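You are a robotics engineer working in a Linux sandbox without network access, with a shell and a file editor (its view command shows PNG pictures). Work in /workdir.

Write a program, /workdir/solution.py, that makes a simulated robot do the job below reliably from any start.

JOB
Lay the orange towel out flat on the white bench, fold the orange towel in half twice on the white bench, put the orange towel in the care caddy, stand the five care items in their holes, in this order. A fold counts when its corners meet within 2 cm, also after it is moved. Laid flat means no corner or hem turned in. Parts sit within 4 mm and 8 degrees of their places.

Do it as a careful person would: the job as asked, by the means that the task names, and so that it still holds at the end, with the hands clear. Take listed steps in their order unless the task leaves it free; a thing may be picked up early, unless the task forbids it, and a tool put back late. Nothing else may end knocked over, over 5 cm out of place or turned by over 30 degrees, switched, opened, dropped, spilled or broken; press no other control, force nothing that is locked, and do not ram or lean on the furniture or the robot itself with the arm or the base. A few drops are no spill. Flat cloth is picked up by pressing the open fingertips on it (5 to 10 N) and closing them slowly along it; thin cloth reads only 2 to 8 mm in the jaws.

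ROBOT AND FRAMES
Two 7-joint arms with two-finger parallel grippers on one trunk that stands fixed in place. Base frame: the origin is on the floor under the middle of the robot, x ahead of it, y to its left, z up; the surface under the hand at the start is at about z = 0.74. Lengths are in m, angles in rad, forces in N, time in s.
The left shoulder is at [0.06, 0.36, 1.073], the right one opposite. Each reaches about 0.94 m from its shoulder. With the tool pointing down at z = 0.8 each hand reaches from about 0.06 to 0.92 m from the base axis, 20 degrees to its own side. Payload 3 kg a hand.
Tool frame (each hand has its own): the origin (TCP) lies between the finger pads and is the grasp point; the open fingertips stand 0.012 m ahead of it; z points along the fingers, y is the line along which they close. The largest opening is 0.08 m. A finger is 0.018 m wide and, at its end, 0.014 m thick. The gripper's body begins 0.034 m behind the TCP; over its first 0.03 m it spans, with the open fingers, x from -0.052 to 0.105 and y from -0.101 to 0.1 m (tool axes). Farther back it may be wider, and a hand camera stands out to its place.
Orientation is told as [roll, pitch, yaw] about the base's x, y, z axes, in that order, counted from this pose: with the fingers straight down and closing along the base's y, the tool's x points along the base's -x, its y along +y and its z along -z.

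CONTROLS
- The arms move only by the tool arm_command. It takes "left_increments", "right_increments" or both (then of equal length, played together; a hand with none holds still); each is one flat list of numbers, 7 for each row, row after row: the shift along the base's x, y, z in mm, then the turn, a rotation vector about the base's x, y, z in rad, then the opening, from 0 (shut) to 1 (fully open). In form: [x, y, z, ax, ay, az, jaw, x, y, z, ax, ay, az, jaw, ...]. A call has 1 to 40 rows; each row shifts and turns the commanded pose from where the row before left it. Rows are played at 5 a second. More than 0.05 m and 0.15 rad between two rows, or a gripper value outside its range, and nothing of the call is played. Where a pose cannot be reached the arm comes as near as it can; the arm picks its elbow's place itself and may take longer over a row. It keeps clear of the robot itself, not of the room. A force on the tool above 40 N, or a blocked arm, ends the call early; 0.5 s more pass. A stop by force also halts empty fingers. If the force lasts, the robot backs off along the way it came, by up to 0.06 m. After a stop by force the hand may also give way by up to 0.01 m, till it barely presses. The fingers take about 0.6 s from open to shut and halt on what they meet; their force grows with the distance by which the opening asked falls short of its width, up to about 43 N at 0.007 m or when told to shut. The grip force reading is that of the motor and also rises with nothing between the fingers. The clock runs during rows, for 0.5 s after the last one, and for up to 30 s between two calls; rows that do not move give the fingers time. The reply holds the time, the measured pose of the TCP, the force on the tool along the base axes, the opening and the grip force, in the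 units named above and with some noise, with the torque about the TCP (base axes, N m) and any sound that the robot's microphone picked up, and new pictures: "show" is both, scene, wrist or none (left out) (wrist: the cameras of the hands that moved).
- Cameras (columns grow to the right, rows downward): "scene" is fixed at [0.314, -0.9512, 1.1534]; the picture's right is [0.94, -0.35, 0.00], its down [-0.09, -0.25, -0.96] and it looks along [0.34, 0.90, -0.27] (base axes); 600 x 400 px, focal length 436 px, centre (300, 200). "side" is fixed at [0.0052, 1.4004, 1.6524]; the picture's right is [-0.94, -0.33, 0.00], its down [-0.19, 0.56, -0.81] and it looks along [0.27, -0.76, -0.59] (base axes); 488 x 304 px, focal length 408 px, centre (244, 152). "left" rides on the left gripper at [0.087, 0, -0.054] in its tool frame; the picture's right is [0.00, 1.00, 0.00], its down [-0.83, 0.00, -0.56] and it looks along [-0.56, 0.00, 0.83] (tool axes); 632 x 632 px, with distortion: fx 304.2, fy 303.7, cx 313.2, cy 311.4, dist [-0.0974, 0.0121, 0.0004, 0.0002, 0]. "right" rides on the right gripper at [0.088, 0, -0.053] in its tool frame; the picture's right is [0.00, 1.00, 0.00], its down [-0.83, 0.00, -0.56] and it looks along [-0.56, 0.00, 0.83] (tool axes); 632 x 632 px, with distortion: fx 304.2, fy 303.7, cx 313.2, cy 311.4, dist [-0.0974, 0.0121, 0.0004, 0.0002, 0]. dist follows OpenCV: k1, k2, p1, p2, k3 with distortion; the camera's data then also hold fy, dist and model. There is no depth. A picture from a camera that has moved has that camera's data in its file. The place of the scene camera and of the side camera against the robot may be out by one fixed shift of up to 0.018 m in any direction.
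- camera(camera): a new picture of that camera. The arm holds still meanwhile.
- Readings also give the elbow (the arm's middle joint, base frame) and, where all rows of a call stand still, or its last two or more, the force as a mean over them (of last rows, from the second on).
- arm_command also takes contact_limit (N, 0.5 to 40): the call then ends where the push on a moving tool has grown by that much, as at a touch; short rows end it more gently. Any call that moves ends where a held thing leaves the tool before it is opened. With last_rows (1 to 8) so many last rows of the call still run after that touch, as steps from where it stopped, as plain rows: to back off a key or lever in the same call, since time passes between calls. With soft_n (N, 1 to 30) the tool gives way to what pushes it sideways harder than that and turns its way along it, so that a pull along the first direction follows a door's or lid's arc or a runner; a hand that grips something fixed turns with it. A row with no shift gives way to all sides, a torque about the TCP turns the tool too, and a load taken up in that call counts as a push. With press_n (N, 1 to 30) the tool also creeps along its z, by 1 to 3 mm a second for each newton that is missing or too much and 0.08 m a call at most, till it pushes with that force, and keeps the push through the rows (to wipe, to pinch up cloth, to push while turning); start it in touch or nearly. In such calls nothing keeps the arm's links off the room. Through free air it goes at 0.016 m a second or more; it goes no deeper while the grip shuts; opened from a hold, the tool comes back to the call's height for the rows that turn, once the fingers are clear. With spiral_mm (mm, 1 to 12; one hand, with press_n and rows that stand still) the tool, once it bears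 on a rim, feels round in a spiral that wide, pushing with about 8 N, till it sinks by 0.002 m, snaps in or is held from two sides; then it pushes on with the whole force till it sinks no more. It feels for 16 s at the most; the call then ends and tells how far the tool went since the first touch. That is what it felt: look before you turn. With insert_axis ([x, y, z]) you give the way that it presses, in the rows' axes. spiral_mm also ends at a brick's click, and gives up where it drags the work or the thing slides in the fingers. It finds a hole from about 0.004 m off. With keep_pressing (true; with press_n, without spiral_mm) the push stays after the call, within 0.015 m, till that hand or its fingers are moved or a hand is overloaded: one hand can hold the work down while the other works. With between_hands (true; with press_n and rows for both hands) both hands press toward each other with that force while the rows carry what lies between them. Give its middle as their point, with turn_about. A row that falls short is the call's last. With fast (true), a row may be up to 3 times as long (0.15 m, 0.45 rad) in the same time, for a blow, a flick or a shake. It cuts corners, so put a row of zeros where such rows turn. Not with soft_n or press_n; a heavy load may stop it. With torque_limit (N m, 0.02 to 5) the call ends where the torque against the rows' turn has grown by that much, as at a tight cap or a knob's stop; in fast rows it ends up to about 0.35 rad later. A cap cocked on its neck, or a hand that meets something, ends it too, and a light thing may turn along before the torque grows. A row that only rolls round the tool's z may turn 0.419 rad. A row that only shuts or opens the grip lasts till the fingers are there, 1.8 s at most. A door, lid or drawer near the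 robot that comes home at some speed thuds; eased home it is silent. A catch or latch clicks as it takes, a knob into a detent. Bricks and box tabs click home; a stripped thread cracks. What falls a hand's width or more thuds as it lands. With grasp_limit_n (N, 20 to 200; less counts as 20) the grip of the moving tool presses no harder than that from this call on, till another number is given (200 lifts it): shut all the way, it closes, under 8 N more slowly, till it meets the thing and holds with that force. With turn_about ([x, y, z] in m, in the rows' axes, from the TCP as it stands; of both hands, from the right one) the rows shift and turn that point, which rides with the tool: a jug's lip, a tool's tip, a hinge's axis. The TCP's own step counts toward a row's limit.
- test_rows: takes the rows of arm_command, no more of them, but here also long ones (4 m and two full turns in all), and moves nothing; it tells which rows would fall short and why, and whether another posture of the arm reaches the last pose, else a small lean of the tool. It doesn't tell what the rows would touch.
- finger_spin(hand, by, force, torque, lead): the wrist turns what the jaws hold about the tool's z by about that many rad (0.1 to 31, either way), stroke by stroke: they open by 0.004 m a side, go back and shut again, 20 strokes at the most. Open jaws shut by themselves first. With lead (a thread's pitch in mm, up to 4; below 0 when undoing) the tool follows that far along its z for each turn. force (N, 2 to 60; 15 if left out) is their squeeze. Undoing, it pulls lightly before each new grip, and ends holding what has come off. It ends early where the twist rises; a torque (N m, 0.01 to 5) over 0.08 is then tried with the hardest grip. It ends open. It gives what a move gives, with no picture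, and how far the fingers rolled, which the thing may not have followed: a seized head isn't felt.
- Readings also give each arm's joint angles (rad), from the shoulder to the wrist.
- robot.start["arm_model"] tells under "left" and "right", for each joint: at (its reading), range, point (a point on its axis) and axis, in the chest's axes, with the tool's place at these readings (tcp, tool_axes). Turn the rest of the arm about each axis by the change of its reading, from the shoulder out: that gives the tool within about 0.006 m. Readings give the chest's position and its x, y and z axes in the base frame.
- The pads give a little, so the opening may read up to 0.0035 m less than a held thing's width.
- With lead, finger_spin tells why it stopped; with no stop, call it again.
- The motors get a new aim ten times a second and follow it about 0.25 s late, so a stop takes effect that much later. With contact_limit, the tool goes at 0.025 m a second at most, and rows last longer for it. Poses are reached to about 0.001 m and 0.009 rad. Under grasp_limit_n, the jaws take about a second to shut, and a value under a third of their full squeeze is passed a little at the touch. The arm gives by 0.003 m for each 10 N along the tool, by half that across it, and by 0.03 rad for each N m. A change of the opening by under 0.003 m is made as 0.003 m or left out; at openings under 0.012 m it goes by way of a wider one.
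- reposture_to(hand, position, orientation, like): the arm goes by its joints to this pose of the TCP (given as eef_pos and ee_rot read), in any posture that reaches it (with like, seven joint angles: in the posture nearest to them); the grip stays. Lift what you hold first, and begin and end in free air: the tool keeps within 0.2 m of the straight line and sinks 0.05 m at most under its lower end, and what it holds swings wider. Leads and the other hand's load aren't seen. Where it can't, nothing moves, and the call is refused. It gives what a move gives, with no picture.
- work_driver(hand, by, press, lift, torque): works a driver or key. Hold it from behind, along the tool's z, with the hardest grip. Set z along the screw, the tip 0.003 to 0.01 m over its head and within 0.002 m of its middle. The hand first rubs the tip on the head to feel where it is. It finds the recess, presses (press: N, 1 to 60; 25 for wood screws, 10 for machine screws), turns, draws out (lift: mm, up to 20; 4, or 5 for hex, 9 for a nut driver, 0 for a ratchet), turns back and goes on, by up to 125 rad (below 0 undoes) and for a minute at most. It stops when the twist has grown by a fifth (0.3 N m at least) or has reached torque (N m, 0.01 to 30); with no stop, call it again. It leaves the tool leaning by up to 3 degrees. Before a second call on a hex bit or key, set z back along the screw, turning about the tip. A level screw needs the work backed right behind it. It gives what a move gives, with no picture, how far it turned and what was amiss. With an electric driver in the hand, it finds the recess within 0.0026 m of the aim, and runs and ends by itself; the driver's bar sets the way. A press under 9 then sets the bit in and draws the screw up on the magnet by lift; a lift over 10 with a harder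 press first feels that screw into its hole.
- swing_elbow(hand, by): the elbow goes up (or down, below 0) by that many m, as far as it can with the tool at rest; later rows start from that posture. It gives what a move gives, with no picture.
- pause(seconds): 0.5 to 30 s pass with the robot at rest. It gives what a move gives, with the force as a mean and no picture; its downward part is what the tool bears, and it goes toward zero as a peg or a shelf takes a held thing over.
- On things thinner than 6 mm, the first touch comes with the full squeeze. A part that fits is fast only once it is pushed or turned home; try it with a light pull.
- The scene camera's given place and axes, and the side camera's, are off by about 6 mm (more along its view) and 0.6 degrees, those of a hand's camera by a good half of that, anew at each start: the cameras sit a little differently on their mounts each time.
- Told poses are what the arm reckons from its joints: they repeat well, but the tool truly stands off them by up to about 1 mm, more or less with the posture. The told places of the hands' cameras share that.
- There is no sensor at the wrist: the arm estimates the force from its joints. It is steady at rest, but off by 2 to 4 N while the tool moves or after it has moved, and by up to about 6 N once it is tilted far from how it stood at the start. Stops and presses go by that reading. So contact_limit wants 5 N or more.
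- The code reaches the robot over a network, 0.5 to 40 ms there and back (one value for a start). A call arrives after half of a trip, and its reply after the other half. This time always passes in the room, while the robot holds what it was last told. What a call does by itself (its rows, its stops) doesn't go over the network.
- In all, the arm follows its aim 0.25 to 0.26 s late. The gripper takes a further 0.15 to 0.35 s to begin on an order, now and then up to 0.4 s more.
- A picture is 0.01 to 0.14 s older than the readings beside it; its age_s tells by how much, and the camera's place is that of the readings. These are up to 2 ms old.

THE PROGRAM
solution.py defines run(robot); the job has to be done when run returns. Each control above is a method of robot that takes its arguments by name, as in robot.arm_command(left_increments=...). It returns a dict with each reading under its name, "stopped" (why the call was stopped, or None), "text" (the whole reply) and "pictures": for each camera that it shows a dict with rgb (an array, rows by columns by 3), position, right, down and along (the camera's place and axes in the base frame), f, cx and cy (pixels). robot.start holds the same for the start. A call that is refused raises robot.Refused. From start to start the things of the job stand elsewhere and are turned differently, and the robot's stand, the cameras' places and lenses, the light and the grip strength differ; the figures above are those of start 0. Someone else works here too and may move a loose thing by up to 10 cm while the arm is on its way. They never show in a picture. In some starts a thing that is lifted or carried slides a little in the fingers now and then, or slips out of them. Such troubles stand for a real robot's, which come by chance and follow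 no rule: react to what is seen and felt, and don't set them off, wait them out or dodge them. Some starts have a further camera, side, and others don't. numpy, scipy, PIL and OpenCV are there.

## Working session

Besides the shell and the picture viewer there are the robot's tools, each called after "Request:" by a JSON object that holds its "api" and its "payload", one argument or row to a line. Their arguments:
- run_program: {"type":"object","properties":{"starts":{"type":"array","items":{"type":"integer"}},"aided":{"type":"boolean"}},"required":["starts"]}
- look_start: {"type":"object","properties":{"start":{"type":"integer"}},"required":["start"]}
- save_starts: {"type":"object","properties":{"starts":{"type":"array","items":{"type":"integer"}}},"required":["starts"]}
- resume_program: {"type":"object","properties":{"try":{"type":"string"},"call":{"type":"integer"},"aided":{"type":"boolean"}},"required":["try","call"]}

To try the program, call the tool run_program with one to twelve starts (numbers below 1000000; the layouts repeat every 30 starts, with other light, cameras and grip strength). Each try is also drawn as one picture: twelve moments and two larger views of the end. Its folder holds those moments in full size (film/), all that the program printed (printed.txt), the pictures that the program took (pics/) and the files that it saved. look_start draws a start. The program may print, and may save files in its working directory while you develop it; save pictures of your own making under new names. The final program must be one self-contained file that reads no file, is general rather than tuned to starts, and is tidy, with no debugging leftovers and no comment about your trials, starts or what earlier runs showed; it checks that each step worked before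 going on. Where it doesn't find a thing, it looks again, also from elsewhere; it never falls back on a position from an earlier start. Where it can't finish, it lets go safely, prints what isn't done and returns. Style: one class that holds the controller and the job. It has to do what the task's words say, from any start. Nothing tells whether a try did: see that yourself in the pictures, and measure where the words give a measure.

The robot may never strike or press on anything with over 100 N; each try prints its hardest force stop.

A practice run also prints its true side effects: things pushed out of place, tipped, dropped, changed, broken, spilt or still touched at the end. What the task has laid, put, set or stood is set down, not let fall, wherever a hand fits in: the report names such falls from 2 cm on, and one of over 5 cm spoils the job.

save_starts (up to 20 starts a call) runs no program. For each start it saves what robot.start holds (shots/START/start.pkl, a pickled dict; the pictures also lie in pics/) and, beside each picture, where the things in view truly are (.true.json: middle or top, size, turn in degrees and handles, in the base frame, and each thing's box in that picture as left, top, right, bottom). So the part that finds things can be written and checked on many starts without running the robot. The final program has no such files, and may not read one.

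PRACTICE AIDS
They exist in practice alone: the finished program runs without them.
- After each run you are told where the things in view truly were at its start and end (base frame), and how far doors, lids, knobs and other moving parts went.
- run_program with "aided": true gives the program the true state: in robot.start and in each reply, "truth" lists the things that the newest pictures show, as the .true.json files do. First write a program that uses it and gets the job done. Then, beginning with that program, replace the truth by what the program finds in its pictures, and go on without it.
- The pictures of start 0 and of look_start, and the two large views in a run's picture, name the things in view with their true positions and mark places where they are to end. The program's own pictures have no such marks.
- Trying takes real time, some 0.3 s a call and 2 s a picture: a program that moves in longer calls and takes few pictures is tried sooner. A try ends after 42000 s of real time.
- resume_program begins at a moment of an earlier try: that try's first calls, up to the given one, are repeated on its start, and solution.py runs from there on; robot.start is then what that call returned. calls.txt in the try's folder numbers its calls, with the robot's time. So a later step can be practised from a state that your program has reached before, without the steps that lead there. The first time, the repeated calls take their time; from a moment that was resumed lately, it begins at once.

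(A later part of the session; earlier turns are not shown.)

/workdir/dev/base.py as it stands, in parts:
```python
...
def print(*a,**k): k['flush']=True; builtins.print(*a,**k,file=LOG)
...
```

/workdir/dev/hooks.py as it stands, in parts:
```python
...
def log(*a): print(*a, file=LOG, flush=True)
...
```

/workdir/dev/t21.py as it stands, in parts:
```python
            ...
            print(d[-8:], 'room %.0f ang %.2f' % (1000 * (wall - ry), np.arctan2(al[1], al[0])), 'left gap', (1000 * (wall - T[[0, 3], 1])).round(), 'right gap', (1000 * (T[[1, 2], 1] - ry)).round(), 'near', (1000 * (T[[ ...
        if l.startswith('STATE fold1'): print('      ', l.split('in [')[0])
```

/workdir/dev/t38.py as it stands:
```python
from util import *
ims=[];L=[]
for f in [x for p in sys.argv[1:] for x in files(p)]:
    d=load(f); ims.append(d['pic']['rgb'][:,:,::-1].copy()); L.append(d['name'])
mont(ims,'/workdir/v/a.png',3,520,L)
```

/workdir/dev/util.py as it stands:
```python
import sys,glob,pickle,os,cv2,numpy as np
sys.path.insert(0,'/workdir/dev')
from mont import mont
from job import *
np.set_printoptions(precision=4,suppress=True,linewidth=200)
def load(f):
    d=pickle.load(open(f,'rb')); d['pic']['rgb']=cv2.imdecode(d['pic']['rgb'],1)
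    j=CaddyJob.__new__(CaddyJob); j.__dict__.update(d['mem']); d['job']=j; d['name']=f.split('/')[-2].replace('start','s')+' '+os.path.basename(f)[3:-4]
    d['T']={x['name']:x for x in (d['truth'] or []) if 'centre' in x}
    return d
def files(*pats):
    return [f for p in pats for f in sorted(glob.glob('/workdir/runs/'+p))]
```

Request:
{"api": "run_program", "payload": {
  "starts": [544,545,546,547,548,549,551,552,555,557,559,562],
  "aided": true
}}

```text
start 544: the program ran to its end; ended at 2529 s after 1191 calls; force stops 0; side effects: none; picture: runs/072_start544/film.png
truly, at the start (base frame, m): orange towel middle [0.442, -0.175, 0.763], its own corners [[0.517, -0.247, 0.748], [0.443, -0.202, 0.741], [0.473, -0.061, 0.757], [0.424, -0.243, 0.744]], 17% lying open; white bench top [0.64, 0.179, 0.74], turned 90.0 degrees; care caddy top [0.415, 0.154, 0.744], turned 90.0 degrees; green solution bottle middle [0.492, 0.349, 0.794], turned -90.0 degrees; mini whitener bottle middle [0.283, 0.355, 0.788], turned 175.0 degrees; round dauber brush middle [0.552, 0.349, 0.79], turned -90.0 degrees; suede eraser middle [0.428, 0.349, 0.779], turned -90.0 degrees; cedar block middle [0.366, 0.349, 0.775], turned -90.0 degrees; stock board middle [0.43, 0.349, 0.744], turned -90.0 degrees; care caddy middle [0.445, 0.154, 0.758], turned -90.0 degrees; folded grey shorts middle [0.436, 0.579, 0.764], turned -89.0 degrees; folded black shorts middle [0.428, 0.576, 0.748], turned -91.0 degrees
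truly, at the end (base frame, m): orange towel middle [0.432, 0.152, 0.748], its own corners [[0.53, 0.22, 0.747], [0.523, 0.22, 0.745], [0.53, 0.217, 0.752], [0.522, 0.201, 0.748]], 26% lying open; white bench top [0.64, 0.179, 0.74], turned 90.0 degrees; care caddy top [0.416, 0.154, 0.744], turned 90.0 degrees; green solution bottle middle [0.57, 0.241, 0.79], turned -135.0 degrees; mini whitener bottle middle [0.57, 0.193, 0.784], turned 153.0 degrees; round dauber brush middle [0.571, 0.153, 0.786], turned -135.0 degrees; suede eraser middle [0.572, 0.113, 0.775], turned -90.0 degrees; cedar block middle [0.572, 0.065, 0.771], turned -180.0 degrees; folded grey shorts middle [0.436, 0.579, 0.764], turned -89.0 degrees; folded black shorts middle [0.428, 0.576, 0.748], turned -91.0 degrees
flat at 606
f1:33 s0; flat at 1114
f1:28 s0; f2:46 s1567; f2:46 s245; f2:45 s1398; f2:43 s752; flat at 2076
f1:17 s0; f2:20 s155; f2:20 s167; f2:20 s159; f2:21 s0; Done: the folded towel is in the caddy and the five care items stand in their holes.

start 545: the program ran to its end; ended at 939 s after 466 calls; force stops 0; side effects: none; picture: runs/072_start545/film.png
truly, at the start (base frame, m): orange towel middle [0.523, -0.303, 0.763], its own corners [[0.546, -0.403, 0.749], [0.485, -0.353, 0.741], [0.599, -0.171, 0.761], [0.484, -0.339, 0.741]], 24% lying open; white bench top [0.64, 0.079, 0.74], turned 90.0 degrees; care caddy top [0.415, 0.054, 0.744], turned 90.0 degrees; green solution bottle middle [0.492, 0.249, 0.794], turned -90.0 degrees; mini whitener bottle middle [0.285, 0.225, 0.788], turned 162.0 degrees; round dauber brush middle [0.552, 0.249, 0.79], turned -90.0 degrees; suede eraser middle [0.414, 0.258, 0.779], turned -70.0 degrees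; cedar block middle [0.366, 0.249, 0.775], turned -90.0 degrees; care caddy middle [0.445, 0.054, 0.758], turned -90.0 degrees; stock board middle [0.43, 0.249, 0.744], turned -90.0 degrees; blue work shorts middle [0.863, 0.433, 0.768], its own corners (two of the hem, then the upper outer ends) [[0.907, 0.386, 0.741], [0.894, 0.494, 0.741], [0.912, 0.484, 0.764], [0.95, 0.431, 0.743]], the middle of its top edge [0.869, 0.523, 0.776], 24% lying open
truly, at the end (base frame, m): orange towel middle [0.427, 0.05, 0.748], its own corners [[0.525, 0.116, 0.752], [0.526, 0.114, 0.752], [0.525, 0.117, 0.747], [0.522, 0.112, 0.745]], 26% lying open; white bench top [0.64, 0.079, 0.74], turned 90.0 degrees; care caddy top [0.415, 0.054, 0.744], turned 90.0 degrees; green solution bottle middle [0.571, 0.143, 0.79], turned -135.0 degrees; mini whitener bottle middle [0.57, 0.094, 0.784], turned 139.0 degrees; round dauber brush middle [0.57, 0.053, 0.787], turned -113.0 degrees; suede eraser middle [0.571, 0.015, 0.775], turned -90.0 degrees; cedar block middle [0.57, -0.036, 0.771], turned 180.0 degrees; folded grey shorts middle [0.436, 0.479, 0.764], turned -89.0 degrees; folded black shorts middle [0.428, 0.476, 0.748], turned -91.0 degrees
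flat at 532
f1:8 s0; f2:15 s0; f2:8 s0; Done: the folded towel is in the caddy and the five care items stand in their holes.

start 546: the program ran to its end; ended at 171 s after 101 calls; force stops 0; side effects: orange towel is still touched; picture: runs/072_start546/film.png
truly, at the start (base frame, m): orange towel middle [0.435, -0.168, 0.762], its own corners [[0.5, -0.262, 0.747], [0.428, -0.226, 0.741], [0.477, -0.081, 0.76], [0.421, -0.173, 0.741]], 20% lying open; white bench top [0.64, 0.179, 0.74], turned 90.0 degrees; care caddy top [0.415, 0.154, 0.744], turned 90.0 degrees; green solution bottle middle [0.492, 0.349, 0.794], turned -90.0 degrees; mini whitener bottle middle [0.255, 0.273, 0.753], turned 139.0 degrees; round dauber brush middle [0.552, 0.349, 0.79], turned -90.0 degrees; suede eraser middle [0.428, 0.349, 0.779], turned -90.0 degrees; cedar block middle [0.366, 0.349, 0.775], turned -90.0 degrees; stock board middle [0.43, 0.349, 0.744], turned -90.0 degrees; care caddy middle [0.445, 0.154, 0.758], turned -90.0 degrees; folded grey shorts middle [0.436, 0.579, 0.764], turned -89.0 degrees; folded black shorts middle [0.428, 0.576, 0.748], turned -91.0 degrees; blue work shorts middle [0.862, 0.533, 0.768], its own corners (two of the hem, then the upper outer ends) [[0.907, 0.486, 0.741], [0.894, 0.594, 0.741], [0.912, 0.584, 0.764], [0.949, 0.532, 0.743]], the middle of its top edge [0.868, 0.623, 0.776], 24% lying open
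truly, at the end (base frame, m): orange towel middle [0.474, 0.652, 0.987], its own corners [[0.48, 0.709, 0.812], [0.522, 0.597, 0.78], [0.411, 0.672, 1.014], [0.439, 0.718, 1.127]], 12% lying open; white bench top [0.64, 0.179, 0.74], turned 90.0 degrees; care caddy top [0.415, 0.154, 0.744], turned 90.0 degrees; green solution bottle middle [0.492, 0.349, 0.794], turned -90.0 degrees; mini whitener bottle middle [0.255, 0.273, 0.753], turned 139.0 degrees; round dauber brush middle [0.552, 0.349, 0.79], turned -90.0 degrees; suede eraser middle [0.428, 0.349, 0.779], turned -90.0 degrees; cedar block middle [0.366, 0.349, 0.775], turned -90.0 degrees; folded grey shorts middle [0.436, 0.579, 0.764], turned -89.0 degrees; folded black shorts middle [0.428, 0.576, 0.748], turned -91.0 degrees
Not done: lay the towel flat, fold it twice and put it in the caddy; stand the care items in their holes (the towel was not found).

start 547: the program ran to its end; ended at 781 s after 396 calls; force stops 0; side effects: none; picture: runs/072_start547/film.png
truly, at the start (base frame, m): orange towel middle [0.521, -0.252, 0.764], its own corners [[0.569, -0.359, 0.744], [0.511, -0.312, 0.741], [0.572, -0.198, 0.745], [0.501, -0.292, 0.741]], 19% lying open; white bench top [0.64, 0.079, 0.74], turned 90.0 degrees; care caddy top [0.415, 0.054, 0.744], turned 90.0 degrees; green solution bottle middle [0.492, 0.249, 0.794], turned -90.0 degrees; mini whitener bottle middle [0.306, 0.249, 0.788], turned -90.0 degrees; round dauber brush middle [0.552, 0.249, 0.79], turned -90.0 degrees; suede eraser middle [0.416, 0.247, 0.779], turned 122.0 degrees; cedar block middle [0.366, 0.249, 0.775], turned -90.0 degrees; stock board middle [0.43, 0.249, 0.744], turned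 -90.0 degrees; care caddy middle [0.445, 0.054, 0.758], turned -90.0 degrees; folded grey shorts middle [0.436, 0.479, 0.764], turned -89.0 degrees; folded black shorts middle [0.428, 0.476, 0.748], turned -91.0 degrees
truly, at the end (base frame, m): orange towel middle [0.427, 0.051, 0.748], its own corners [[0.52, 0.127, 0.752], [0.519, 0.122, 0.753], [0.511, 0.126, 0.745], [0.518, 0.123, 0.75]], 26% lying open; white bench top [0.64, 0.079, 0.74], turned 90.0 degrees; care caddy top [0.414, 0.053, 0.744], turned 90.0 degrees; green solution bottle middle [0.569, 0.141, 0.79], turned -112.0 degrees; mini whitener bottle middle [0.568, 0.093, 0.784], turned -113.0 degrees; round dauber brush middle [0.57, 0.053, 0.787], turned -118.0 degrees; suede eraser middle [0.568, 0.014, 0.775], turned 90.0 degrees; cedar block middle [0.57, -0.035, 0.771], turned -179.0 degrees; folded grey shorts middle [0.436, 0.479, 0.764], turned -89.0 degrees; folded black shorts middle [0.428, 0.476, 0.748], turned -91.0 degrees
flat at 336
f1:15 s0; f2:15 s1385; f2:16 s177; f2:15 s0; f2:12 s0; Done: the folded towel is in the caddy and the five care items stand in their holes.

start 548: the program ran to its end; ended at 1161 s after 572 calls; force stops 0; side effects: none; picture: runs/072_start548/film.png
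truly, at the start (base frame, m): orange towel middle [0.543, -0.207, 0.761], its own corners [[0.625, -0.29, 0.753], [0.555, -0.27, 0.743], [0.586, -0.169, 0.758], [0.526, -0.26, 0.741]], 21% lying open; white bench top [0.69, 0.129, 0.74], turned 90.0 degrees; care caddy top [0.465, 0.104, 0.744], turned 90.0 degrees; green solution bottle middle [0.542, 0.299, 0.794], turned -90.0 degrees; mini whitener bottle middle [0.356, 0.299, 0.788], turned -90.0 degrees; round dauber brush middle [0.602, 0.299, 0.79], turned -90.0 degrees; suede eraser middle [0.478, 0.299, 0.779], turned -90.0 degrees; cedar block middle [0.416, 0.299, 0.775], turned -90.0 degrees; stock board middle [0.48, 0.299, 0.744], turned -90.0 degrees; care caddy middle [0.495, 0.104, 0.758], turned -90.0 degrees; folded grey shorts middle [0.486, 0.529, 0.764], turned -89.0 degrees; folded black shorts middle [0.478, 0.526, 0.748], turned -91.0 degrees
truly, at the end (base frame, m): orange towel middle [0.475, 0.1, 0.748], its own corners [[0.575, 0.163, 0.757], [0.567, 0.148, 0.748], [0.572, 0.166, 0.75], [0.565, 0.166, 0.748]], 26% lying open; white bench top [0.69, 0.129, 0.74], turned 90.0 degrees; care caddy top [0.465, 0.104, 0.744], turned 90.0 degrees; green solution bottle middle [0.619, 0.191, 0.79], turned -135.0 degrees; mini whitener bottle middle [0.62, 0.142, 0.784], turned -113.0 degrees; round dauber brush middle [0.619, 0.102, 0.786], turned -135.0 degrees; suede eraser middle [0.619, 0.064, 0.775], turned -90.0 degrees; cedar block middle [0.619, 0.015, 0.771], turned 180.0 degrees; folded grey shorts middle [0.486, 0.529, 0.764], turned -89.0 degrees; folded black shorts middle [0.478, 0.526, 0.748], turned -91.0 degrees
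flat at 754
f1:21 s0; f2:24 s0; f2:19 s0; Done: the folded towel is in the caddy and the five care items stand in their holes.

start 549: the program ran to its end; ended at 2161 s after 1012 calls; force stops 0; side effects: none; picture: runs/072_start549/film.png
truly, at the start (base frame, m): orange towel middle [0.484, -0.299, 0.761], its own corners [[0.514, -0.404, 0.753], [0.458, -0.339, 0.741], [0.578, -0.239, 0.741], [0.428, -0.313, 0.741]], 18% lying open; white bench top [0.64, 0.079, 0.74], turned 90.0 degrees; care caddy top [0.415, 0.054, 0.744], turned 90.0 degrees; green solution bottle middle [0.492, 0.249, 0.794], turned -90.0 degrees; mini whitener bottle middle [0.306, 0.249, 0.788], turned -90.0 degrees; round dauber brush middle [0.552, 0.249, 0.79], turned -90.0 degrees; suede eraser middle [0.447, 0.246, 0.779], turned 13.0 degrees; cedar block middle [0.366, 0.249, 0.775], turned -90.0 degrees; stock board middle [0.43, 0.249, 0.744], turned -90.0 degrees; care caddy middle [0.445, 0.054, 0.758], turned -90.0 degrees; folded grey shorts middle [0.436, 0.479, 0.764], turned -89.0 degrees; folded black shorts middle [0.428, 0.476, 0.748], turned -91.0 degrees
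truly, at the end (base frame, m): orange towel middle [0.489, -0.225, 0.745], its own corners [[0.564, -0.132, 0.747], [0.558, -0.14, 0.748], [0.55, -0.129, 0.741], [0.56, -0.128, 0.746]], 26% lying open; white bench top [0.64, 0.079, 0.74], turned 90.0 degrees; care caddy top [0.415, 0.054, 0.744], turned 90.0 degrees; green solution bottle middle [0.492, 0.249, 0.794], turned -90.0 degrees; mini whitener bottle middle [0.306, 0.249, 0.788], turned -90.0 degrees; round dauber brush middle [0.552, 0.249, 0.79], turned -90.0 degrees; suede eraser middle [0.447, 0.246, 0.779], turned 13.0 degrees; cedar block middle [0.366, 0.249, 0.775], turned -90.0 degrees; folded grey shorts middle [0.436, 0.479, 0.764], turned -89.0 degrees; folded black shorts middle [0.428, 0.476, 0.748], turned -91.0 degrees
flat at 186
f1:49 s0; f2:37 s1417; f2:37 s132; f2:37 s0; flat at 854
f1:17 s0; flat at 1474
f1:19 s0; flat at 1974
f1:11 s0; f2:17 s1747; f2:16 s0; Not done: lay the towel flat, fold it twice and put it in the caddy; stand the care items in their holes (dev cap).

start 551: the program ran to its end; ended at 1453 s after 702 calls; force stops 0; side effects: none; picture: runs/072_start551/film.png
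truly, at the start (base frame, m): orange towel middle [0.483, -0.123, 0.762], its own corners [[0.549, -0.209, 0.751], [0.484, -0.181, 0.741], [0.541, -0.049, 0.741], [0.45, -0.185, 0.741]], 18% lying open; white bench top [0.64, 0.179, 0.74], turned 90.0 degrees; care caddy top [0.415, 0.154, 0.744], turned 90.0 degrees; green solution bottle middle [0.492, 0.349, 0.794], turned -90.0 degrees; mini whitener bottle middle [0.306, 0.349, 0.788], turned -90.0 degrees; round dauber brush middle [0.552, 0.349, 0.79], turned -90.0 degrees; suede eraser middle [0.428, 0.349, 0.779], turned -90.0 degrees; cedar block middle [0.366, 0.349, 0.775], turned -90.0 degrees; stock board middle [0.43, 0.349, 0.744], turned -90.0 degrees; care caddy middle [0.445, 0.154, 0.758], turned -90.0 degrees; folded grey shorts middle [0.436, 0.579, 0.764], turned -89.0 degrees; folded black shorts middle [0.428, 0.576, 0.748], turned -91.0 degrees
truly, at the end (base frame, m): orange towel middle [0.43, 0.159, 0.748], its own corners [[0.517, 0.234, 0.745], [0.51, 0.215, 0.751], [0.525, 0.229, 0.752], [0.519, 0.227, 0.763]], 27% lying open; white bench top [0.64, 0.179, 0.74], turned 90.0 degrees; care caddy top [0.415, 0.154, 0.744], turned 90.0 degrees; green solution bottle middle [0.57, 0.242, 0.79], turned -135.0 degrees; mini whitener bottle middle [0.57, 0.194, 0.784], turned -112.0 degrees; round dauber brush middle [0.571, 0.153, 0.787], turned -135.0 degrees; suede eraser middle [0.571, 0.113, 0.775], turned -90.0 degrees; cedar block middle [0.57, 0.065, 0.771], turned -180.0 degrees; folded grey shorts middle [0.436, 0.579, 0.764], turned -89.0 degrees; folded black shorts middle [0.428, 0.576, 0.748], turned -91.0 degrees
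flat at 371
f1:14 s0; f2:18 s1326; f2:18 s66; f2:16 s0; flat at 1038
f1:20 s0; f2:21 s1325; f2:21 s0; f2:21 s0; Done: the folded towel is in the caddy and the five care items stand in their holes.

start 552: the program ran to its end; ended at 757 s after 393 calls; force stops 1, the hardest at 48 N; side effects: none; picture: runs/072_start552/film.png
truly, at the start (base frame, m): orange towel middle [0.528, -0.317, 0.761], its own corners [[0.596, -0.402, 0.75], [0.532, -0.384, 0.741], [0.583, -0.241, 0.741], [0.498, -0.347, 0.741]], 18% lying open; white bench top [0.64, 0.029, 0.74], turned 90.0 degrees; care caddy top [0.415, 0.004, 0.744], turned 90.0 degrees; green solution bottle middle [0.492, 0.199, 0.794], turned -90.0 degrees; mini whitener bottle middle [0.306, 0.199, 0.788], turned -90.0 degrees; round dauber brush middle [0.552, 0.199, 0.79], turned -90.0 degrees; suede eraser middle [0.413, 0.202, 0.779], turned -177.0 degrees; cedar block middle [0.366, 0.199, 0.775], turned -90.0 degrees; stock board middle [0.43, 0.199, 0.744], turned -90.0 degrees; care caddy middle [0.445, 0.004, 0.758], turned -90.0 degrees; folded grey shorts middle [0.436, 0.429, 0.764], turned -89.0 degrees; folded black shorts middle [0.428, 0.426, 0.748], turned -91.0 degrees
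truly, at the end (base frame, m): orange towel middle [0.426, 0.002, 0.748], its own corners [[0.52, 0.071, 0.746], [0.516, 0.067, 0.745], [0.524, 0.07, 0.753], [0.524, 0.067, 0.749]], 26% lying open; white bench top [0.64, 0.029, 0.74], turned 90.0 degrees; care caddy top [0.415, 0.004, 0.744], turned 90.0 degrees; green solution bottle middle [0.57, 0.092, 0.79], turned -136.0 degrees; mini whitener bottle middle [0.57, 0.043, 0.784], turned -115.0 degrees; round dauber brush middle [0.571, 0.003, 0.787], turned -114.0 degrees; suede eraser middle [0.57, -0.036, 0.775], turned 180.0 degrees; cedar block middle [0.57, -0.084, 0.771], turned -180.0 degrees; folded grey shorts middle [0.436, 0.429, 0.764], turned -89.0 degrees; folded black shorts middle [0.428, 0.426, 0.748], turned -91.0 degrees
flat at 313
f1:8 s0; f2:14 s174; f2:14 s177; f2:14 s169; f2:11 s0; Done: the folded towel is in the caddy and the five care items stand in their holes.

start 555: the program ran to its end; ended at 845 s after 434 calls; force stops 0; side effects: none; picture: runs/072_start555/film.png
truly, at the start (base frame, m): orange towel middle [0.489, -0.197, 0.761], its own corners [[0.533, -0.306, 0.743], [0.489, -0.242, 0.741], [0.571, -0.13, 0.774], [0.429, -0.191, 0.741]], 24% lying open; white bench top [0.64, 0.179, 0.74], turned 90.0 degrees; care caddy top [0.415, 0.154, 0.744], turned 90.0 degrees; green solution bottle middle [0.492, 0.349, 0.794], turned -90.0 degrees; mini whitener bottle middle [0.306, 0.349, 0.788], turned -90.0 degrees; round dauber brush middle [0.552, 0.349, 0.79], turned -90.0 degrees; suede eraser middle [0.428, 0.349, 0.779], turned -90.0 degrees; cedar block middle [0.366, 0.349, 0.775], turned -90.0 degrees; stock board middle [0.43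, 0.349, 0.744], turned -90.0 degrees; care caddy middle [0.445, 0.154, 0.758], turned -90.0 degrees; folded grey shorts middle [0.436, 0.579, 0.764], turned -89.0 degrees; folded black shorts middle [0.428, 0.576, 0.748], turned -91.0 degrees
truly, at the end (base frame, m): orange towel middle [0.429, 0.153, 0.748], its own corners [[0.519, 0.222, 0.748], [0.522, 0.221, 0.753], [0.528, 0.219, 0.752], [0.526, 0.213, 0.756]], 26% lying open; white bench top [0.64, 0.179, 0.74], turned 90.0 degrees; care caddy top [0.415, 0.154, 0.744], turned 90.0 degrees; green solution bottle middle [0.571, 0.242, 0.79], turned -135.0 degrees; mini whitener bottle middle [0.571, 0.193, 0.784], turned -112.0 degrees; round dauber brush middle [0.571, 0.153, 0.787], turned -136.0 degrees; suede eraser middle [0.569, 0.113, 0.775], turned -90.0 degrees; cedar block middle [0.57, 0.064, 0.771], turned 180.0 degrees; folded grey shorts middle [0.436, 0.579, 0.764], turned -89.0 degrees; folded black shorts middle [0.428, 0.576, 0.748], turned -91.0 degrees
flat at 422
f1:14 s0; f2:15 s1066; f2:13 s0; f2:14 s0; Done: the folded towel is in the caddy and the five care items stand in their holes.

start 557: the program ran to its end; ended at 1086 s after 529 calls; force stops 1, the hardest at 40 N; side effects: none; picture: runs/072_start557/film.png
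truly, at the start (base frame, m): orange towel middle [0.443, -0.274, 0.762], its own corners [[0.457, -0.382, 0.753], [0.419, -0.308, 0.741], [0.556, -0.217, 0.741], [0.382, -0.279, 0.751]], 17% lying open; white bench top [0.64, 0.079, 0.74], turned 90.0 degrees; care caddy top [0.415, 0.054, 0.744], turned 90.0 degrees; green solution bottle middle [0.492, 0.249, 0.794], turned -90.0 degrees; mini whitener bottle middle [0.306, 0.249, 0.788], turned -90.0 degrees; round dauber brush middle [0.552, 0.249, 0.79], turned -90.0 degrees; suede eraser middle [0.428, 0.249, 0.779], turned -90.0 degrees; cedar block middle [0.366, 0.249, 0.775], turned -90.0 degrees; stock board middle [0.43, 0.249, 0.744], turned -90.0 degrees; care caddy middle [0.445, 0.054, 0.758], turned -90.0 degrees; folded grey shorts middle [0.436, 0.479, 0.764], turned -89.0 degrees; folded black shorts middle [0.428, 0.476, 0.748], turned -91.0 degrees
truly, at the end (base frame, m): orange towel middle [0.424, 0.051, 0.748], its own corners [[0.52, 0.117, 0.753], [0.51, 0.103, 0.749], [0.521, 0.119, 0.749], [0.516, 0.115, 0.747]], 26% lying open; white bench top [0.64, 0.079, 0.74], turned 90.0 degrees; care caddy top [0.415, 0.054, 0.744], turned 90.0 degrees; green solution bottle middle [0.569, 0.142, 0.79], turned -135.0 degrees; mini whitener bottle middle [0.57, 0.093, 0.784], turned -112.0 degrees; round dauber brush middle [0.57, 0.053, 0.787], turned -113.0 degrees; suede eraser middle [0.569, 0.013, 0.775], turned -90.0 degrees; cedar block middle [0.57, -0.034, 0.771], turned 180.0 degrees; folded grey shorts middle [0.436, 0.479, 0.764], turned -89.0 degrees; folded black shorts middle [0.428, 0.476, 0.748], turned -91.0 degrees
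flat at 658
f1:18 s0; f2:19 s0; f2:19 s0; Done: the folded towel is in the caddy and the five care items stand in their holes.

start 559: the program ran to its end; ended at 1102 s after 582 calls; force stops 0; side effects: none; picture: runs/072_start559/film.png
truly, at the start (base frame, m): orange towel middle [0.521, -0.162, 0.762], its own corners [[0.539, -0.276, 0.741], [0.483, -0.215, 0.741], [0.596, -0.107, 0.764], [0.45, -0.154, 0.741]], 22% lying open; white bench top [0.69, 0.179, 0.74], turned 90.0 degrees; care caddy top [0.465, 0.154, 0.744], turned 90.0 degrees; green solution bottle middle [0.542, 0.349, 0.794], turned -90.0 degrees; mini whitener bottle middle [0.356, 0.349, 0.788], turned -90.0 degrees; round dauber brush middle [0.602, 0.349, 0.79], turned -90.0 degrees; suede eraser middle [0.478, 0.349, 0.779], turned -90.0 degrees; cedar block middle [0.416, 0.349, 0.775], turned -90.0 degrees; stock board middle [0.48, 0.349, 0.744], turned -90.0 degrees; folded grey shorts middle [0.486, 0.579, 0.764], turned -89.0 degrees; care caddy middle [0.495, 0.154, 0.758], turned -90.0 degrees; folded black shorts middle [0.478, 0.576, 0.748], turned -91.0 degrees
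truly, at the end (base frame, m): orange towel middle [0.479, 0.158, 0.748], its own corners [[0.577, 0.223, 0.746], [0.567, 0.228, 0.745], [0.575, 0.227, 0.756], [0.578, 0.218, 0.755]], 27% lying open; white bench top [0.69, 0.179, 0.74], turned 90.0 degrees; care caddy top [0.465, 0.154, 0.744], turned 90.0 degrees; green solution bottle middle [0.62, 0.243, 0.79], turned -135.0 degrees; mini whitener bottle middle [0.621, 0.194, 0.784], turned -75.0 degrees; round dauber brush middle [0.621, 0.154, 0.786], turned -134.0 degrees; suede eraser middle [0.621, 0.115, 0.775], turned -90.0 degrees; cedar block middle [0.621, 0.066, 0.771], turned -180.0 degrees; folded grey shorts middle [0.486, 0.579, 0.764], turned -89.0 degrees; folded black shorts middle [0.478, 0.576, 0.748], turned -91.0 degrees
flat at 597
f1:21 s0; f2:25 s0; f2:18 s0; Done: the folded towel is in the caddy and the five care items stand in their holes.

start 562: the program ran to its end; ended at 915 s after 472 calls; force stops 0; side effects: none; picture: runs/072_start562/film.png
truly, at the start (base frame, m): orange towel middle [0.566, -0.249, 0.761], its own corners [[0.637, -0.334, 0.748], [0.563, -0.308, 0.741], [0.583, -0.108, 0.741], [0.554, -0.282, 0.741]], 19% lying open; white bench top [0.69, 0.129, 0.74], turned 90.0 degrees; care caddy top [0.465, 0.104, 0.744], turned 90.0 degrees; green solution bottle middle [0.542, 0.299, 0.794], turned -90.0 degrees; mini whitener bottle middle [0.356, 0.299, 0.788], turned -90.0 degrees; round dauber brush middle [0.602, 0.299, 0.79], turned -90.0 degrees; suede eraser middle [0.478, 0.299, 0.779], turned -90.0 degrees; cedar block middle [0.416, 0.299, 0.775], turned -90.0 degrees; stock board middle [0.48, 0.299, 0.744], turned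 -90.0 degrees; care caddy middle [0.495, 0.104, 0.758], turned -90.0 degrees; folded grey shorts middle [0.486, 0.529, 0.764], turned -89.0 degrees
truly, at the end (base frame, m): orange towel middle [0.471, 0.101, 0.748], its own corners [[0.566, 0.171, 0.746], [0.557, 0.171, 0.745], [0.569, 0.169, 0.754], [0.565, 0.168, 0.748]], 26% lying open; white bench top [0.69, 0.129, 0.74], turned 90.0 degrees; care caddy top [0.465, 0.104, 0.744], turned 90.0 degrees; green solution bottle middle [0.621, 0.192, 0.79], turned -135.0 degrees; mini whitener bottle middle [0.621, 0.143, 0.784], turned -113.0 degrees; round dauber brush middle [0.621, 0.103, 0.787], turned -135.0 degrees; suede eraser middle [0.622, 0.063, 0.775], turned -90.0 degrees; cedar block middle [0.621, 0.014, 0.771], turned 180.0 degrees; folded grey shorts middle [0.486, 0.529, 0.764], turned -89.0 degrees; folded black shorts middle [0.478, 0.526, 0.748], turned -91.0 degrees
flat at 508
f1:12 s0; f2:22 s0; f2:16 s0; Done: the folded towel is in the caddy and the five care items stand in their holes.
```

```bash
cd /workdir/runs; for d in 072_*; do s=${d#072_start}; grep -E 'STATE fold1|< layers_meet' $d/log.txt | sed 's/ | .*//; s/ w .*//; s/STATE fold1//; s/ in .* z / z /; s/< layers_meet \([TF]\).*/\1/' | tr '\n' ' ' | sed "s/ L / \n$s L /g" | awk '{$1=$1};1' | sed 's/\[ /[/g' | grep -v '^$'; done; cd ../dev; python3 t40.py 072
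```

```text
544 L [8 25 -20]=33 R [22 18 9]=30 z [0 9 0 20] F F
544 L [-4 8 -7]=11 R [-23 16 -4]=28 z [1 0 4 8] T T
544 L [10 8 -11]=17 R [-1 6 -2]=6 z [9 4 6 20] T T T T
545 L [-5 2 2]=6 R [-7 3 -1]=8 z [3 7 8 1] T T T T
547 L [-5 -1 -3]=6 R [0 -3 -15]=15 z [5 0 15 8] T T T T
548 L [7 10 -17]=21 R [-2 5 -4]=7 z [5 6 10 22] T T T T
549 L [-43 -23 -1]=49 R [-10 -6 -3]=12 z [0 0 3 1] T T F F
549 L [11 -9 -4]=15 R [-6 -11 -12]=17 z [0 0 12 4] T F F
549 L [17 -8 -2]=19 R [-9 -13 -9]=18 z [0 3 12 2] F F
549 L [-9 0 -7]=11 R [-4 5 -1]=6 z [0 2 3 7] T T F F
551 L [-4 -1 -2]=5 R [-5 -4 -13]=14 z [0 0 13 2] T T F F
551 L [-5 -3 -4]=7 R [6 -7 -18]=20 z [0 0 18 4] T T T T
552 L [-3 5 0]=6 R [-5 1 -6]=8 z [0 0 6 0] T T T T
555 L [-5 -3 -5]=8 R [-5 -8 -11]=14 z [0 4 15 5] T T T T
557 L [4 6 -17]=18 R [-13 4 2]=14 z [2 10 8 19] T T T T
559 L [-5 7 0]=9 R [-9 19 0]=21 z [0 0 0 0] T T T T
562 L [-4 9 -7]=12 R [1 7 -1]=7 z [6 0 1 13] T T T T
61
```

View /workdir/v/a.png

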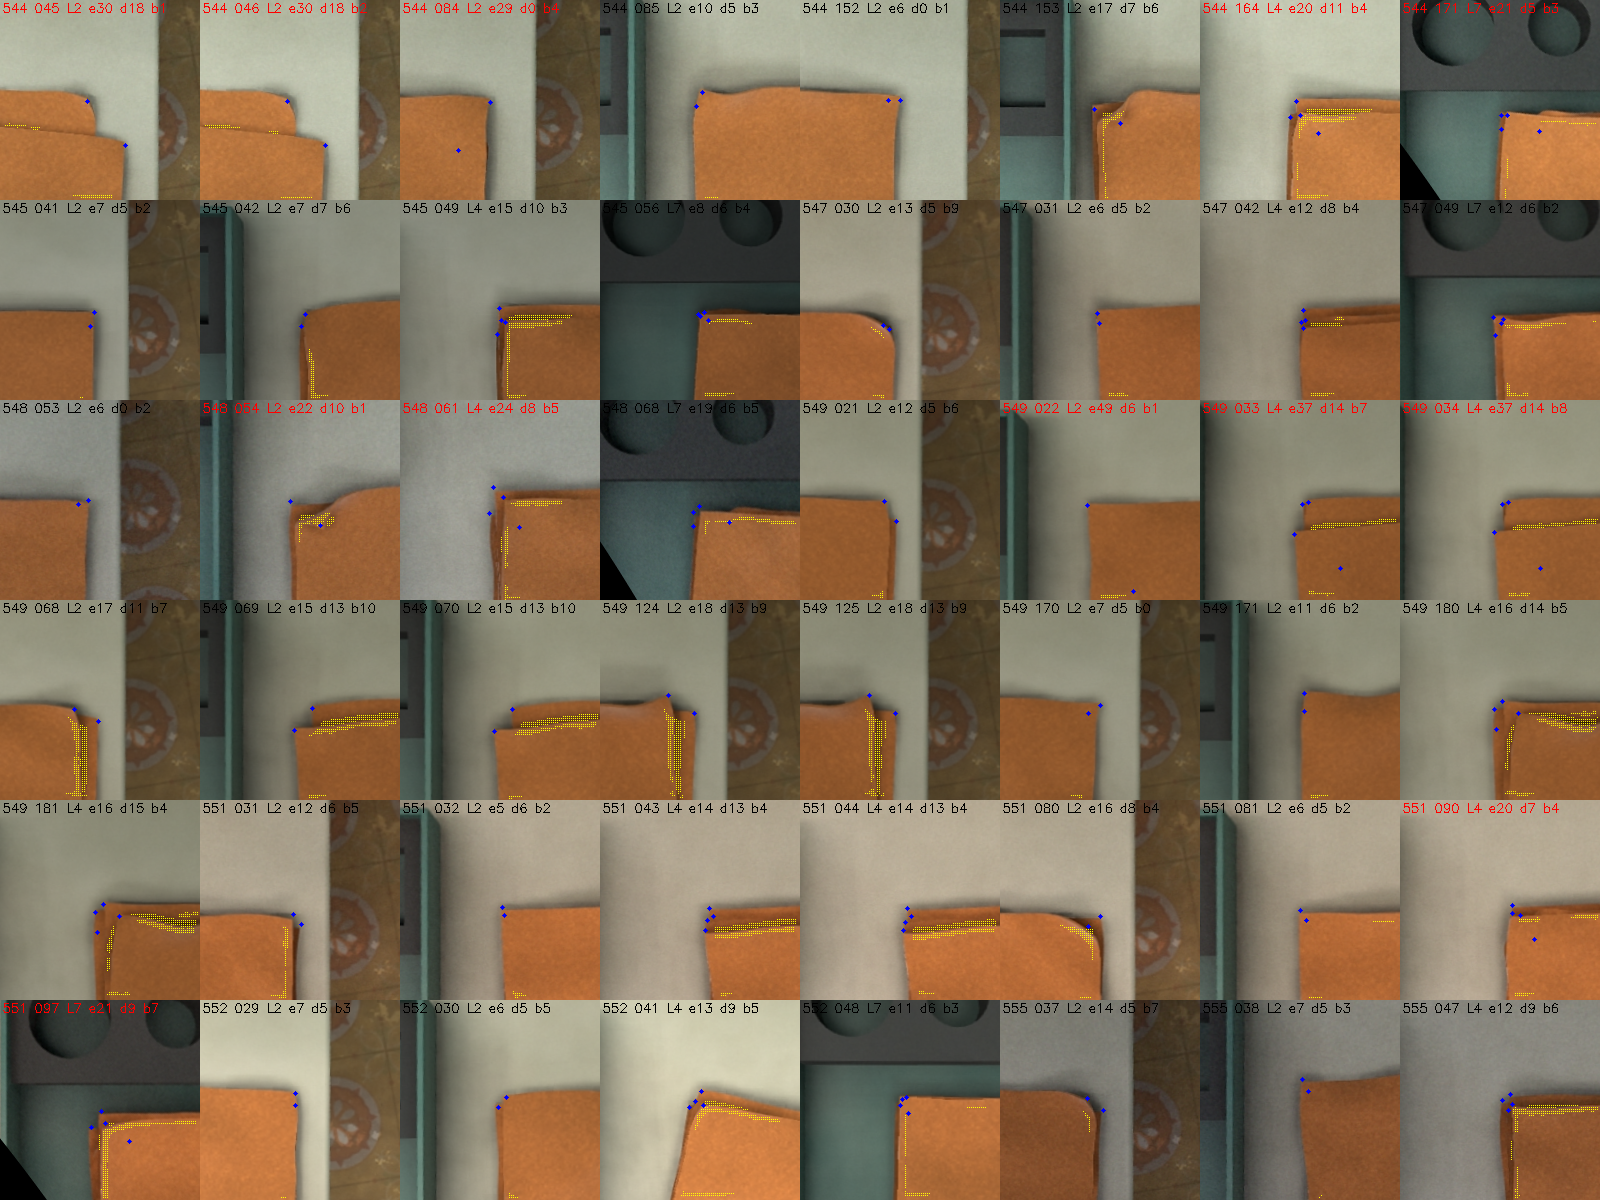

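```bash
cd /workdir/runs; cat > ../dev/t41.py <<'E'
import sys,glob,re,numpy as np
for f in [f for a in sys.argv[1:] for f in sorted(glob.glob('/workdir/runs/%s*/log.txt'%a))]:
    flat=None; n=0; out=[]
    for l in open(f):
        if l.startswith('> spread'): n+=1
        if l.startswith('STATE flat'): flat=re.search(r' z (\[.*?\])',l).group(1); k=n; n=0
        if l.startswith('STATE fold1') and flat:
            m=re.search(r'L (\[.*?\]=\d+) R (\[.*?\]=\d+).* z (\[.*?\])',l)
            print(f.split('/')[-2][-3:],'lays',k,'flat z',' '.join(flat.split()),'->',*[' '.join(x.split()) for x in m.groups()]); flat=None; n=0
E
python3 ../dev/t41.py 062 069 072 | sed 's/\[ /[/g'
```

```text
510 lays 2 flat z [6 0 0 0] -> [-13 -2 0]=13 [-5 -6 0]=8 [0 0 0 0]
511 lays 7 flat z [0 0 0 0] -> [-7 0 -2]=7 [-3 -2 0]=4 [5 5 5 7]
512 lays 3 flat z [4 1 4 0] -> [-5 0 -1]=5 [-4 -2 -5]=7 [0 0 5 1]
513 lays 3 flat z [6 3 2 0] -> [-3 -3 -1]=4 [-8 -1 -4]=9 [0 0 4 1]
516 lays 5 flat z [9 6 0 0] -> [-4 -4 -2]=6 [-8 -11 0]=14 [0 0 0 2]
520 lays 2 flat z [1 3 5 0] -> [-3 -6 -2]=7 [-5 -8 -5]=11 [0 0 5 2]
523 lays 4 flat z [1 0 0 2] -> [-4 4 0]=6 [-6 -2 -1]=6 [0 0 1 0]
524 lays 3 flat z [4 0 14 0] -> [-6 -8 -2]=10 [-16 -13 -13]=24 [0 0 13 2]
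524 lays 7 flat z [0 0 0 0] -> [-7 2 0]=7 [-4 -1 -1]=4 [0 1 2 0]
526 lays 4 flat z [4 0 0 0] -> [-20 -17 -1]=26 [-4 -2 -4]=6 [0 4 8 1]
528 lays 13 flat z [2 2 19 10] -> [4 7 -12]=14 [30 -1 -13]=33 [0 8 21 12]
530 lays 3 flat z [3 2 3 0] -> [-2 -4 -2]=5 [-11 -7 -2]=13 [0 0 2 2]
531 lays 4 flat z [6 9 0 0] -> [-4 2 -1]=5 [-6 -3 0]=7 [0 0 0 1]
531 lays 9 flat z [4 15 0 0] -> [-7 6 2]=9 [-5 1 0]=5 [2 0 0 0]
544 lays 9 flat z [7 0 0 19] -> [8 25 -20]=33 [22 18 9]=30 [0 9 0 20]
544 lays 4 flat z [0 3 7 4] -> [-4 8 -7]=11 [-23 16 -4]=28 [1 0 4 8]
544 lays 12 flat z [1 0 4 17] -> [10 8 -11]=17 [-1 6 -2]=6 [9 4 6 20]
545 lays 8 flat z [0 0 0 0] -> [-5 2 2]=6 [-7 3 -1]=8 [3 7 8 1]
547 lays 4 flat z [0 5 12 1] -> [-5 -1 -3]=6 [0 -3 -15]=15 [5 0 15 8]
548 lays 9 flat z [0 1 4 19] -> [7 10 -17]=21 [-2 5 -4]=7 [5 6 10 22]
549 lays 2 flat z [15 4 1 5] -> [-43 -23 -1]=49 [-10 -6 -3]=12 [0 0 3 1]
549 lays 6 flat z [10 4 10 1] -> [11 -9 -4]=15 [-6 -11 -12]=17 [0 0 12 4]
549 lays 5 flat z [12 3 8 0] -> [17 -8 -2]=19 [-9 -13 -9]=18 [0 3 12 2]
549 lays 5 flat z [7 0 3 4] -> [-9 0 -7]=11 [-4 5 -1]=6 [0 2 3 7]
551 lays 6 flat z [7 8 7 1] -> [-4 -1 -2]=5 [-5 -4 -13]=14 [0 0 13 2]
551 lays 7 flat z [6 4 15 3] -> [-5 -3 -4]=7 [6 -7 -18]=20 [0 0 18 4]
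552 lays 4 flat z [5 8 0 0] -> [-3 5 0]=6 [-5 1 -6]=8 [0 0 6 0]
555 lays 6 flat z [4 4 11 3] -> [-5 -3 -5]=8 [-5 -8 -11]=14 [0 4 15 5]
557 lays 10 flat z [0 0 0 19] -> [4 6 -17]=18 [-13 4 2]=14 [2 10 8 19]
559 lays 8 flat z [0 13 0 0] -> [-5 7 0]=9 [-9 19 0]=21 [0 0 0 0]
562 lays 6 flat z [0 7 0 8] -> [-4 9 -7]=12 [1 7 -1]=7 [6 0 1 13]
```

```bash
cd /workdir/runs; sed 's/ Q .*//' 072_start546/log.txt | tail -42 | cut -c1-175
```

```text
      #68 t=119.3 l[ 0.55  -0.12   1.27   0.351 -1.25  -1.297] F[-4.2, 1.4, 1.6] w0.0022 g25 {'fast': True}
      #69 t=121.0 l[ 0.52  -0.12   1.47   0.345 -1.253 -1.3  ] F[-3.6, 0.6, 0.3] w0.0019 g25 
> lowest_point right 
      #70 t=124.9 r[ 0.414 -0.284  1.12   0.355  1.253  1.295] F[-3.1, 1.2, 0.2] w0.0795 g0 
   PIC 22 #71 right lowest_point ([[0.557, -0.191, 1.231], [0.454, -0.092, 1.18], [0.526, -0.144, 1.461], [0.579, -0.068, 1.5]], 0.14)
      #72 t=126.5 r[ 0.534 -0.284  1.081  0.346  1.257  1.302] F[-2.2, 2.0, -0.4] w0.0795 g0 
   PIC 23 #73 right lowest_point ([[0.552, -0.195, 1.231], [0.453, -0.092, 1.18], [0.527, -0.143, 1.461], [0.579, -0.067, 1.5]], 0.14)
      #74 t=128.1 r[ 0.415 -0.283  1.04   0.347  1.248  1.303] F[-2.2, 0.0, 1.4] w0.0795 g0 
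   PIC 24 #75 right lowest_point ([[0.553, -0.195, 1.231], [0.454, -0.092, 1.179], [0.526, -0.143, 1.461], [0.579, -0.068, 1.5]], 0.14)
      #76 t=129.7 r[ 0.535 -0.284  1.02   0.34   1.255  1.305] F[-3.6, 1.0, -0.3] w0.0795 g0 
   PIC 25 #77 right lowest_point ([[0.553, -0.195, 1.231], [0.453, -0.091, 1.18], [0.526, -0.143, 1.461], [0.579, -0.067, 1.5]], 0.14)
< lowest_point None t=130 #77 real=615
      #78 t=132.9 l[ 0.52  -0.119  1.47   1.134 -0.626 -0.507] F[-2.5, 1.7, -1.7] w0.0022 g25 
> lowest_point right 
      #79 t=137.3 r[ 0.414 -0.284  1.119  0.348  1.255  1.298] F[-1.9, 2.1, -0.2] w0.0795 g0 
   PIC 26 #80 right lowest_point ([[0.595, -0.15, 1.231], [0.454, -0.147, 1.18], [0.542, -0.133, 1.461], [0.524, -0.042, 1.501]], 0.14)
      #81 t=138.9 r[ 0.534 -0.284  1.08   0.351  1.251  1.295] F[-2.7, 2.7, 0.1] w0.0795 g0 
   PIC 27 #82 right lowest_point ([[0.595, -0.151, 1.231], [0.453, -0.147, 1.179], [0.541, -0.133, 1.461], [0.524, -0.042, 1.5]], 0.14)
      #83 t=140.5 r[ 0.414 -0.283  1.04   0.344  1.248  1.304] F[-3.5, 2.4, 0.3] w0.0795 g0 
   PIC 28 #84 right lowest_point ([[0.594, -0.15, 1.23], [0.455, -0.147, 1.179], [0.542, -0.133, 1.461], [0.524, -0.042, 1.5]], 0.14)
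      #85 t=142.1 r[ 0.535 -0.284  1.02   0.347  1.257  1.303] F[-3.2, 1.6, -1.3] w0.0795 g0 
   PIC 29 #86 right lowest_point ([[0.595, -0.151, 1.23], [0.453, -0.147, 1.179], [0.542, -0.133, 1.461], [0.524, -0.042, 1.5]], 0.14)
< lowest_point None t=142 #86 real=686
< take_lowest False t=142 #86 real=686
< take_diagonal False t=142 #86 real=686
< open_out None t=142 #86 real=686
      #87 t=147.6 l[ 0.482 -0.068  0.779  0.004  0.003 -0.503] F[-2.7, -1.3, 0.9] w0.0022 g25 
      #88 t=149.1 l[ 0.482 -0.067  0.778  0.004  0.003 -0.503] F[-1.9, -1.5, 0.7] w0.0444 g0 
      #89 t=150.2 l[ 0.481 -0.067  0.859  0.004  0.003 -0.503] F[-0.9, 0.8, 1.1] w0.0444 g0 
      #90 t=153.9 l[ 0.421  0.3    1.099 -0.003 -0.004  0.   ] F[0.3, 0.1, -2.0] w0.0795 g0 
      #91 t=158.6 r[ 0.623 -0.195  1.19  -0.298 -0.002 -0.004] F[-0.4, 2.1, 1.2] w0.0795 g0 
   PIC 30 #92 right lay_flat ([[0.509, 0.344, 0.813], [0.528, 0.228, 0.783], [0.417, 0.315, 1.014], [0.441, 0.358, 1.127]], 0.13)
      #93 t=159.9 r[ 0.698 -0.195  1.19  -0.297 -0.001 -0.002] F[-3.2, 0.0, 0.0] w0.0795 g0 
      TEXT ['right hand out of reach, approached as far as the arm can: row 2 (row 2: the arm is stretched; short by 0.004 m and 0.0 rad)']
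   PIC 31 #94 right lay_flat ([[0.509, 0.344, 0.813], [0.529, 0.229, 0.783], [0.417, 0.317, 1.015], [0.441, 0.358, 1.127]], 0.13)
      #95 t=161.8 r[ 0.572 -0.047  1.19  -0.299 -0.004 -0.002] F[-1.0, 1.9, 0.9] w0.0795 g0 
   PIC 32 #96 right lay_flat ([[0.509, 0.344, 0.813], [0.528, 0.228, 0.782], [0.417, 0.316, 1.014], [0.442, 0.358, 1.127]], 0.13)
      #97 t=164.2 l[ 0.42   0.661  1.101  0.005 -0.004 -0.003] F[-2.8, -1.5, 1.2] w0.0795 g0 
      #98 t=167.9 r[ 0.421 -0.519  1.1    0.    -0.003  0.   ] F[-1.7, 1.5, 1.6] w0.0795 g0 
      #99 t=170.5 r[ 0.421 -0.519  1.1    0.    -0.003  0.002] F[-1.5, 1.0, 0.8] w0.0795 g0 {'hand': 'right', 'position': [0.4211, -0.5189, 1.1], 'like': [-0.41444192686778963
STATE end L [  41   -9 -315]=318 R [ 111  -75 -234]=270 in [  42 -112  -32]=124 out [ -28  -46 -113]=125 z [ 71  39 273 386] w 79.5 79.5 | [0.48  0.709 0.522 0.597 0.411 0.672
END {mount: {left: [ 0.002 -0.001  0.003], right: [ 0.002 -0.002 -0.002]}, near_x: 0.2470, right_y: -0.4070, caddy: {middle: [0.438 0.155], along: [ 1.    -0.007]}}
```

```bash
cd /workdir/runs; cat > ../dev/t42.py <<'E'
import sys,glob,re,ast,numpy as np
# history of corner heights (by own id; n/f = near/far) over the re-lays
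for f in [f for a in sys.argv[1:] for f in sorted(glob.glob('/workdir/runs/%s*/log.txt'%a))]:
    out=[]; last=None
    for l in open(f):
        if l.startswith('> spread'):
            w=l.split()[-1]; hang=l.split()[3]; out.append({'0.2700':'H','0.2350':'D'}.get(hang,'F')+('+' if w=='1' else '-'))
        m=re.match(r'   PIC \d+ #\d+ right lay_flat \((\[\[.*\]\]), ([\d.]+)\)',l)
        if m and float(m.group(2))>0.85:
            T=np.array(ast.literal_eval(m.group(1))); c=T[:,:2].mean(0)
            s=' '.join('%s%s%d'%('n' if t[0]<c[0] else 'f','l' if t[1]>c[1] else 'r',round(1000*(t[2]-.741))) for t in T)
            if out and out[-1].startswith('('): out.pop()
            out.append('('+s+')')
    print(f.split('/')[-2][-3:],' '.join(out))
E
python3 ../dev/t42.py 072 069_start52; ls 072_start546/film | head -20
```

```text
544 D- H+ (nr0 fr2 fl0 nl3) H- (nr3 fr0 fl0 nl0) H+ H- (fr0 nr0 nl4 fl7) H+ (nr1 fr12 fl0 nl0) H+ (fr0 nr0 nl3 fl2) H- (fr0 nr0 nl7 fl17) H- (fr0 nr0 nl7 fl19) F- D- D+ H+ (fl1 nl9 nr0 fr0) H+ (nl0 fl4 fr7 nr3) F- D- D- D+ H+ (fr0 nr0 nl5 fl2) H- (fr0 nr7 nl11 fl3) H+ H+ (fr0 nr0 nl24 fl15) H- (fr1 nr0 nl0 fl17) H+ (nr3 fr10 fl28 nl0) D- H+ (nr0 fr6 fl11 nl0) H+ (fr4 nr0 nl1 fl17) F-
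545 D- D+ H+ (nr2 fr10 fl2 nl2) H+ H- (fr0 nr0 nl0 fl0) D- D+ H+ (nl0 fl0 fr0 nr0) F-
546 
547 D- D+ H+ (fl9 nl0 nr0 fr10) H- (fl1 nl0 nr5 fr12) F-
548 D- D- D+ H+ (fl24 nl0 nr1 fr2) H+ (nl2 fl20 fr5 nr0) H- (nl0 fl20 fr4 nr0) H+ (fl3 nl1 nr0 fr10) H+ (nl15 fl15 fr6 nr1) H- (nl0 fl19 fr4 nr1) F-
549 D- H+ (nr4 fr1 fl5 nl15) F- D- H+ D- H+ (fr6 nr0 nl0 fl0) H+ (nr2 fr10 fl1 nl11) H- (nr4 fr10 fl1 nl10) F- D- D+ D- H+ (fl7 nl14 nr8 fr13) H- (fl0 nl12 nr3 fr8) F- D- D- D+ H+ (fr3 nr0 nl0 fl4) H- (fr3 nr0 nl7 fl4) F-
551 D- D+ D- D+ H+ (nr0 fr1 fl0 nl5) H- (nr8 fr7 fl1 nl7) F- D- H+ (nr0 fr8 fl4 nl0) H+ D- D+ H+ (nr0 fr15 fl0 nl6) H- (nr4 fr15 fl3 nl6) F-
552 D- H+ (nr1 fr0 fl0 nl2) H+ H- (fr0 nr8 nl5 fl0) F-
555 D- H+ (nr2 fr3 fl6 nl0) H+ D- D+ H+ (nr4 fr11 fl3 nl4) F-
557 D- D+ H+ (fl0 nl0 nr3 fr14) H+ H+ H+ (nl35 fl11 fr3 nr0) H- (nl0 fl18 fr3 nr0) H+ (fl1 nl0 nr5 fr14) H+ (nl25 fl13 fr3 nr0) H- (nl0 fl19 fr0 nr0) F-
559 D- H+ (nr3 fr0 fl2 nl10) H+ H+ D- H+ (fr0 nr12 nl0 fl0) H- (fr0 nr13 nl0 fl0) H- (fr0 nr13 nl0 fl0) F-
562 D- H+ (nr0 fr0 fl3 nl4) H- (nr7 fr0 fl0 nl3) H- (nr7 fr0 fl0 nl0) H+ (fr3 nr9 nl0 fl9) H- (fr0 nr7 nl0 fl8) F-
520 D- H+ (nr3 fr5 fl0 nl1) F-
523 D- H+ (fl0 nl0 nr3 fr7) H- (fl0 nl0 nr5 fr0) H+ (nl1 fl2 fr0 nr0) F-
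524 D- D+ H+ (nr0 fr14 fl0 nl4) F- D- D+ D- D+ D- D+ H+ (nl0 fl0 fr0 nr0) F-
526 D- D+ H+ H- (nr0 fr0 fl0 nl4) F-
528 D- H+ H+ H+ H- H+ (fl0 nl0 nr2 fr11) D- D+ H+ H- (fl1 nl8 nr2 fr21) H+ (nl0 fl2 fr10 nr0) H+ (fl14 nl5 nr1 fr4) H- (fl10 nl2 nr2 fr19) F-
00_0s.png
01_13s.png
02_25s.png
03_45s.png
04_60s.png
05_72s.png
06_83s.png
07_97s.png
08_108s.png
09_137s.png
10_159s.png
11_171s.png
```

```bash
cd /workdir/dev; python3 t38.py '072_start546/my_022*' '072_start546/my_026*' '072_start546/my_032*'; python3 - <<'E'
import cv2,glob,numpy as np
a=cv2.imread('/workdir/v/a.png'); f=cv2.imread('/workdir/runs/072_start546/film.png'); print(f.shape)
f=f[int(f.shape[0]*0.58):]; f=cv2.resize(f,None,fx=a.shape[1]/f.shape[1],fy=a.shape[1]/f.shape[1])
cv2.imwrite('/workdir/v/a.png',np.vstack([a,f[:,:a.shape[1]]]))
E
```

```text
(1000, 1280, 3)
```

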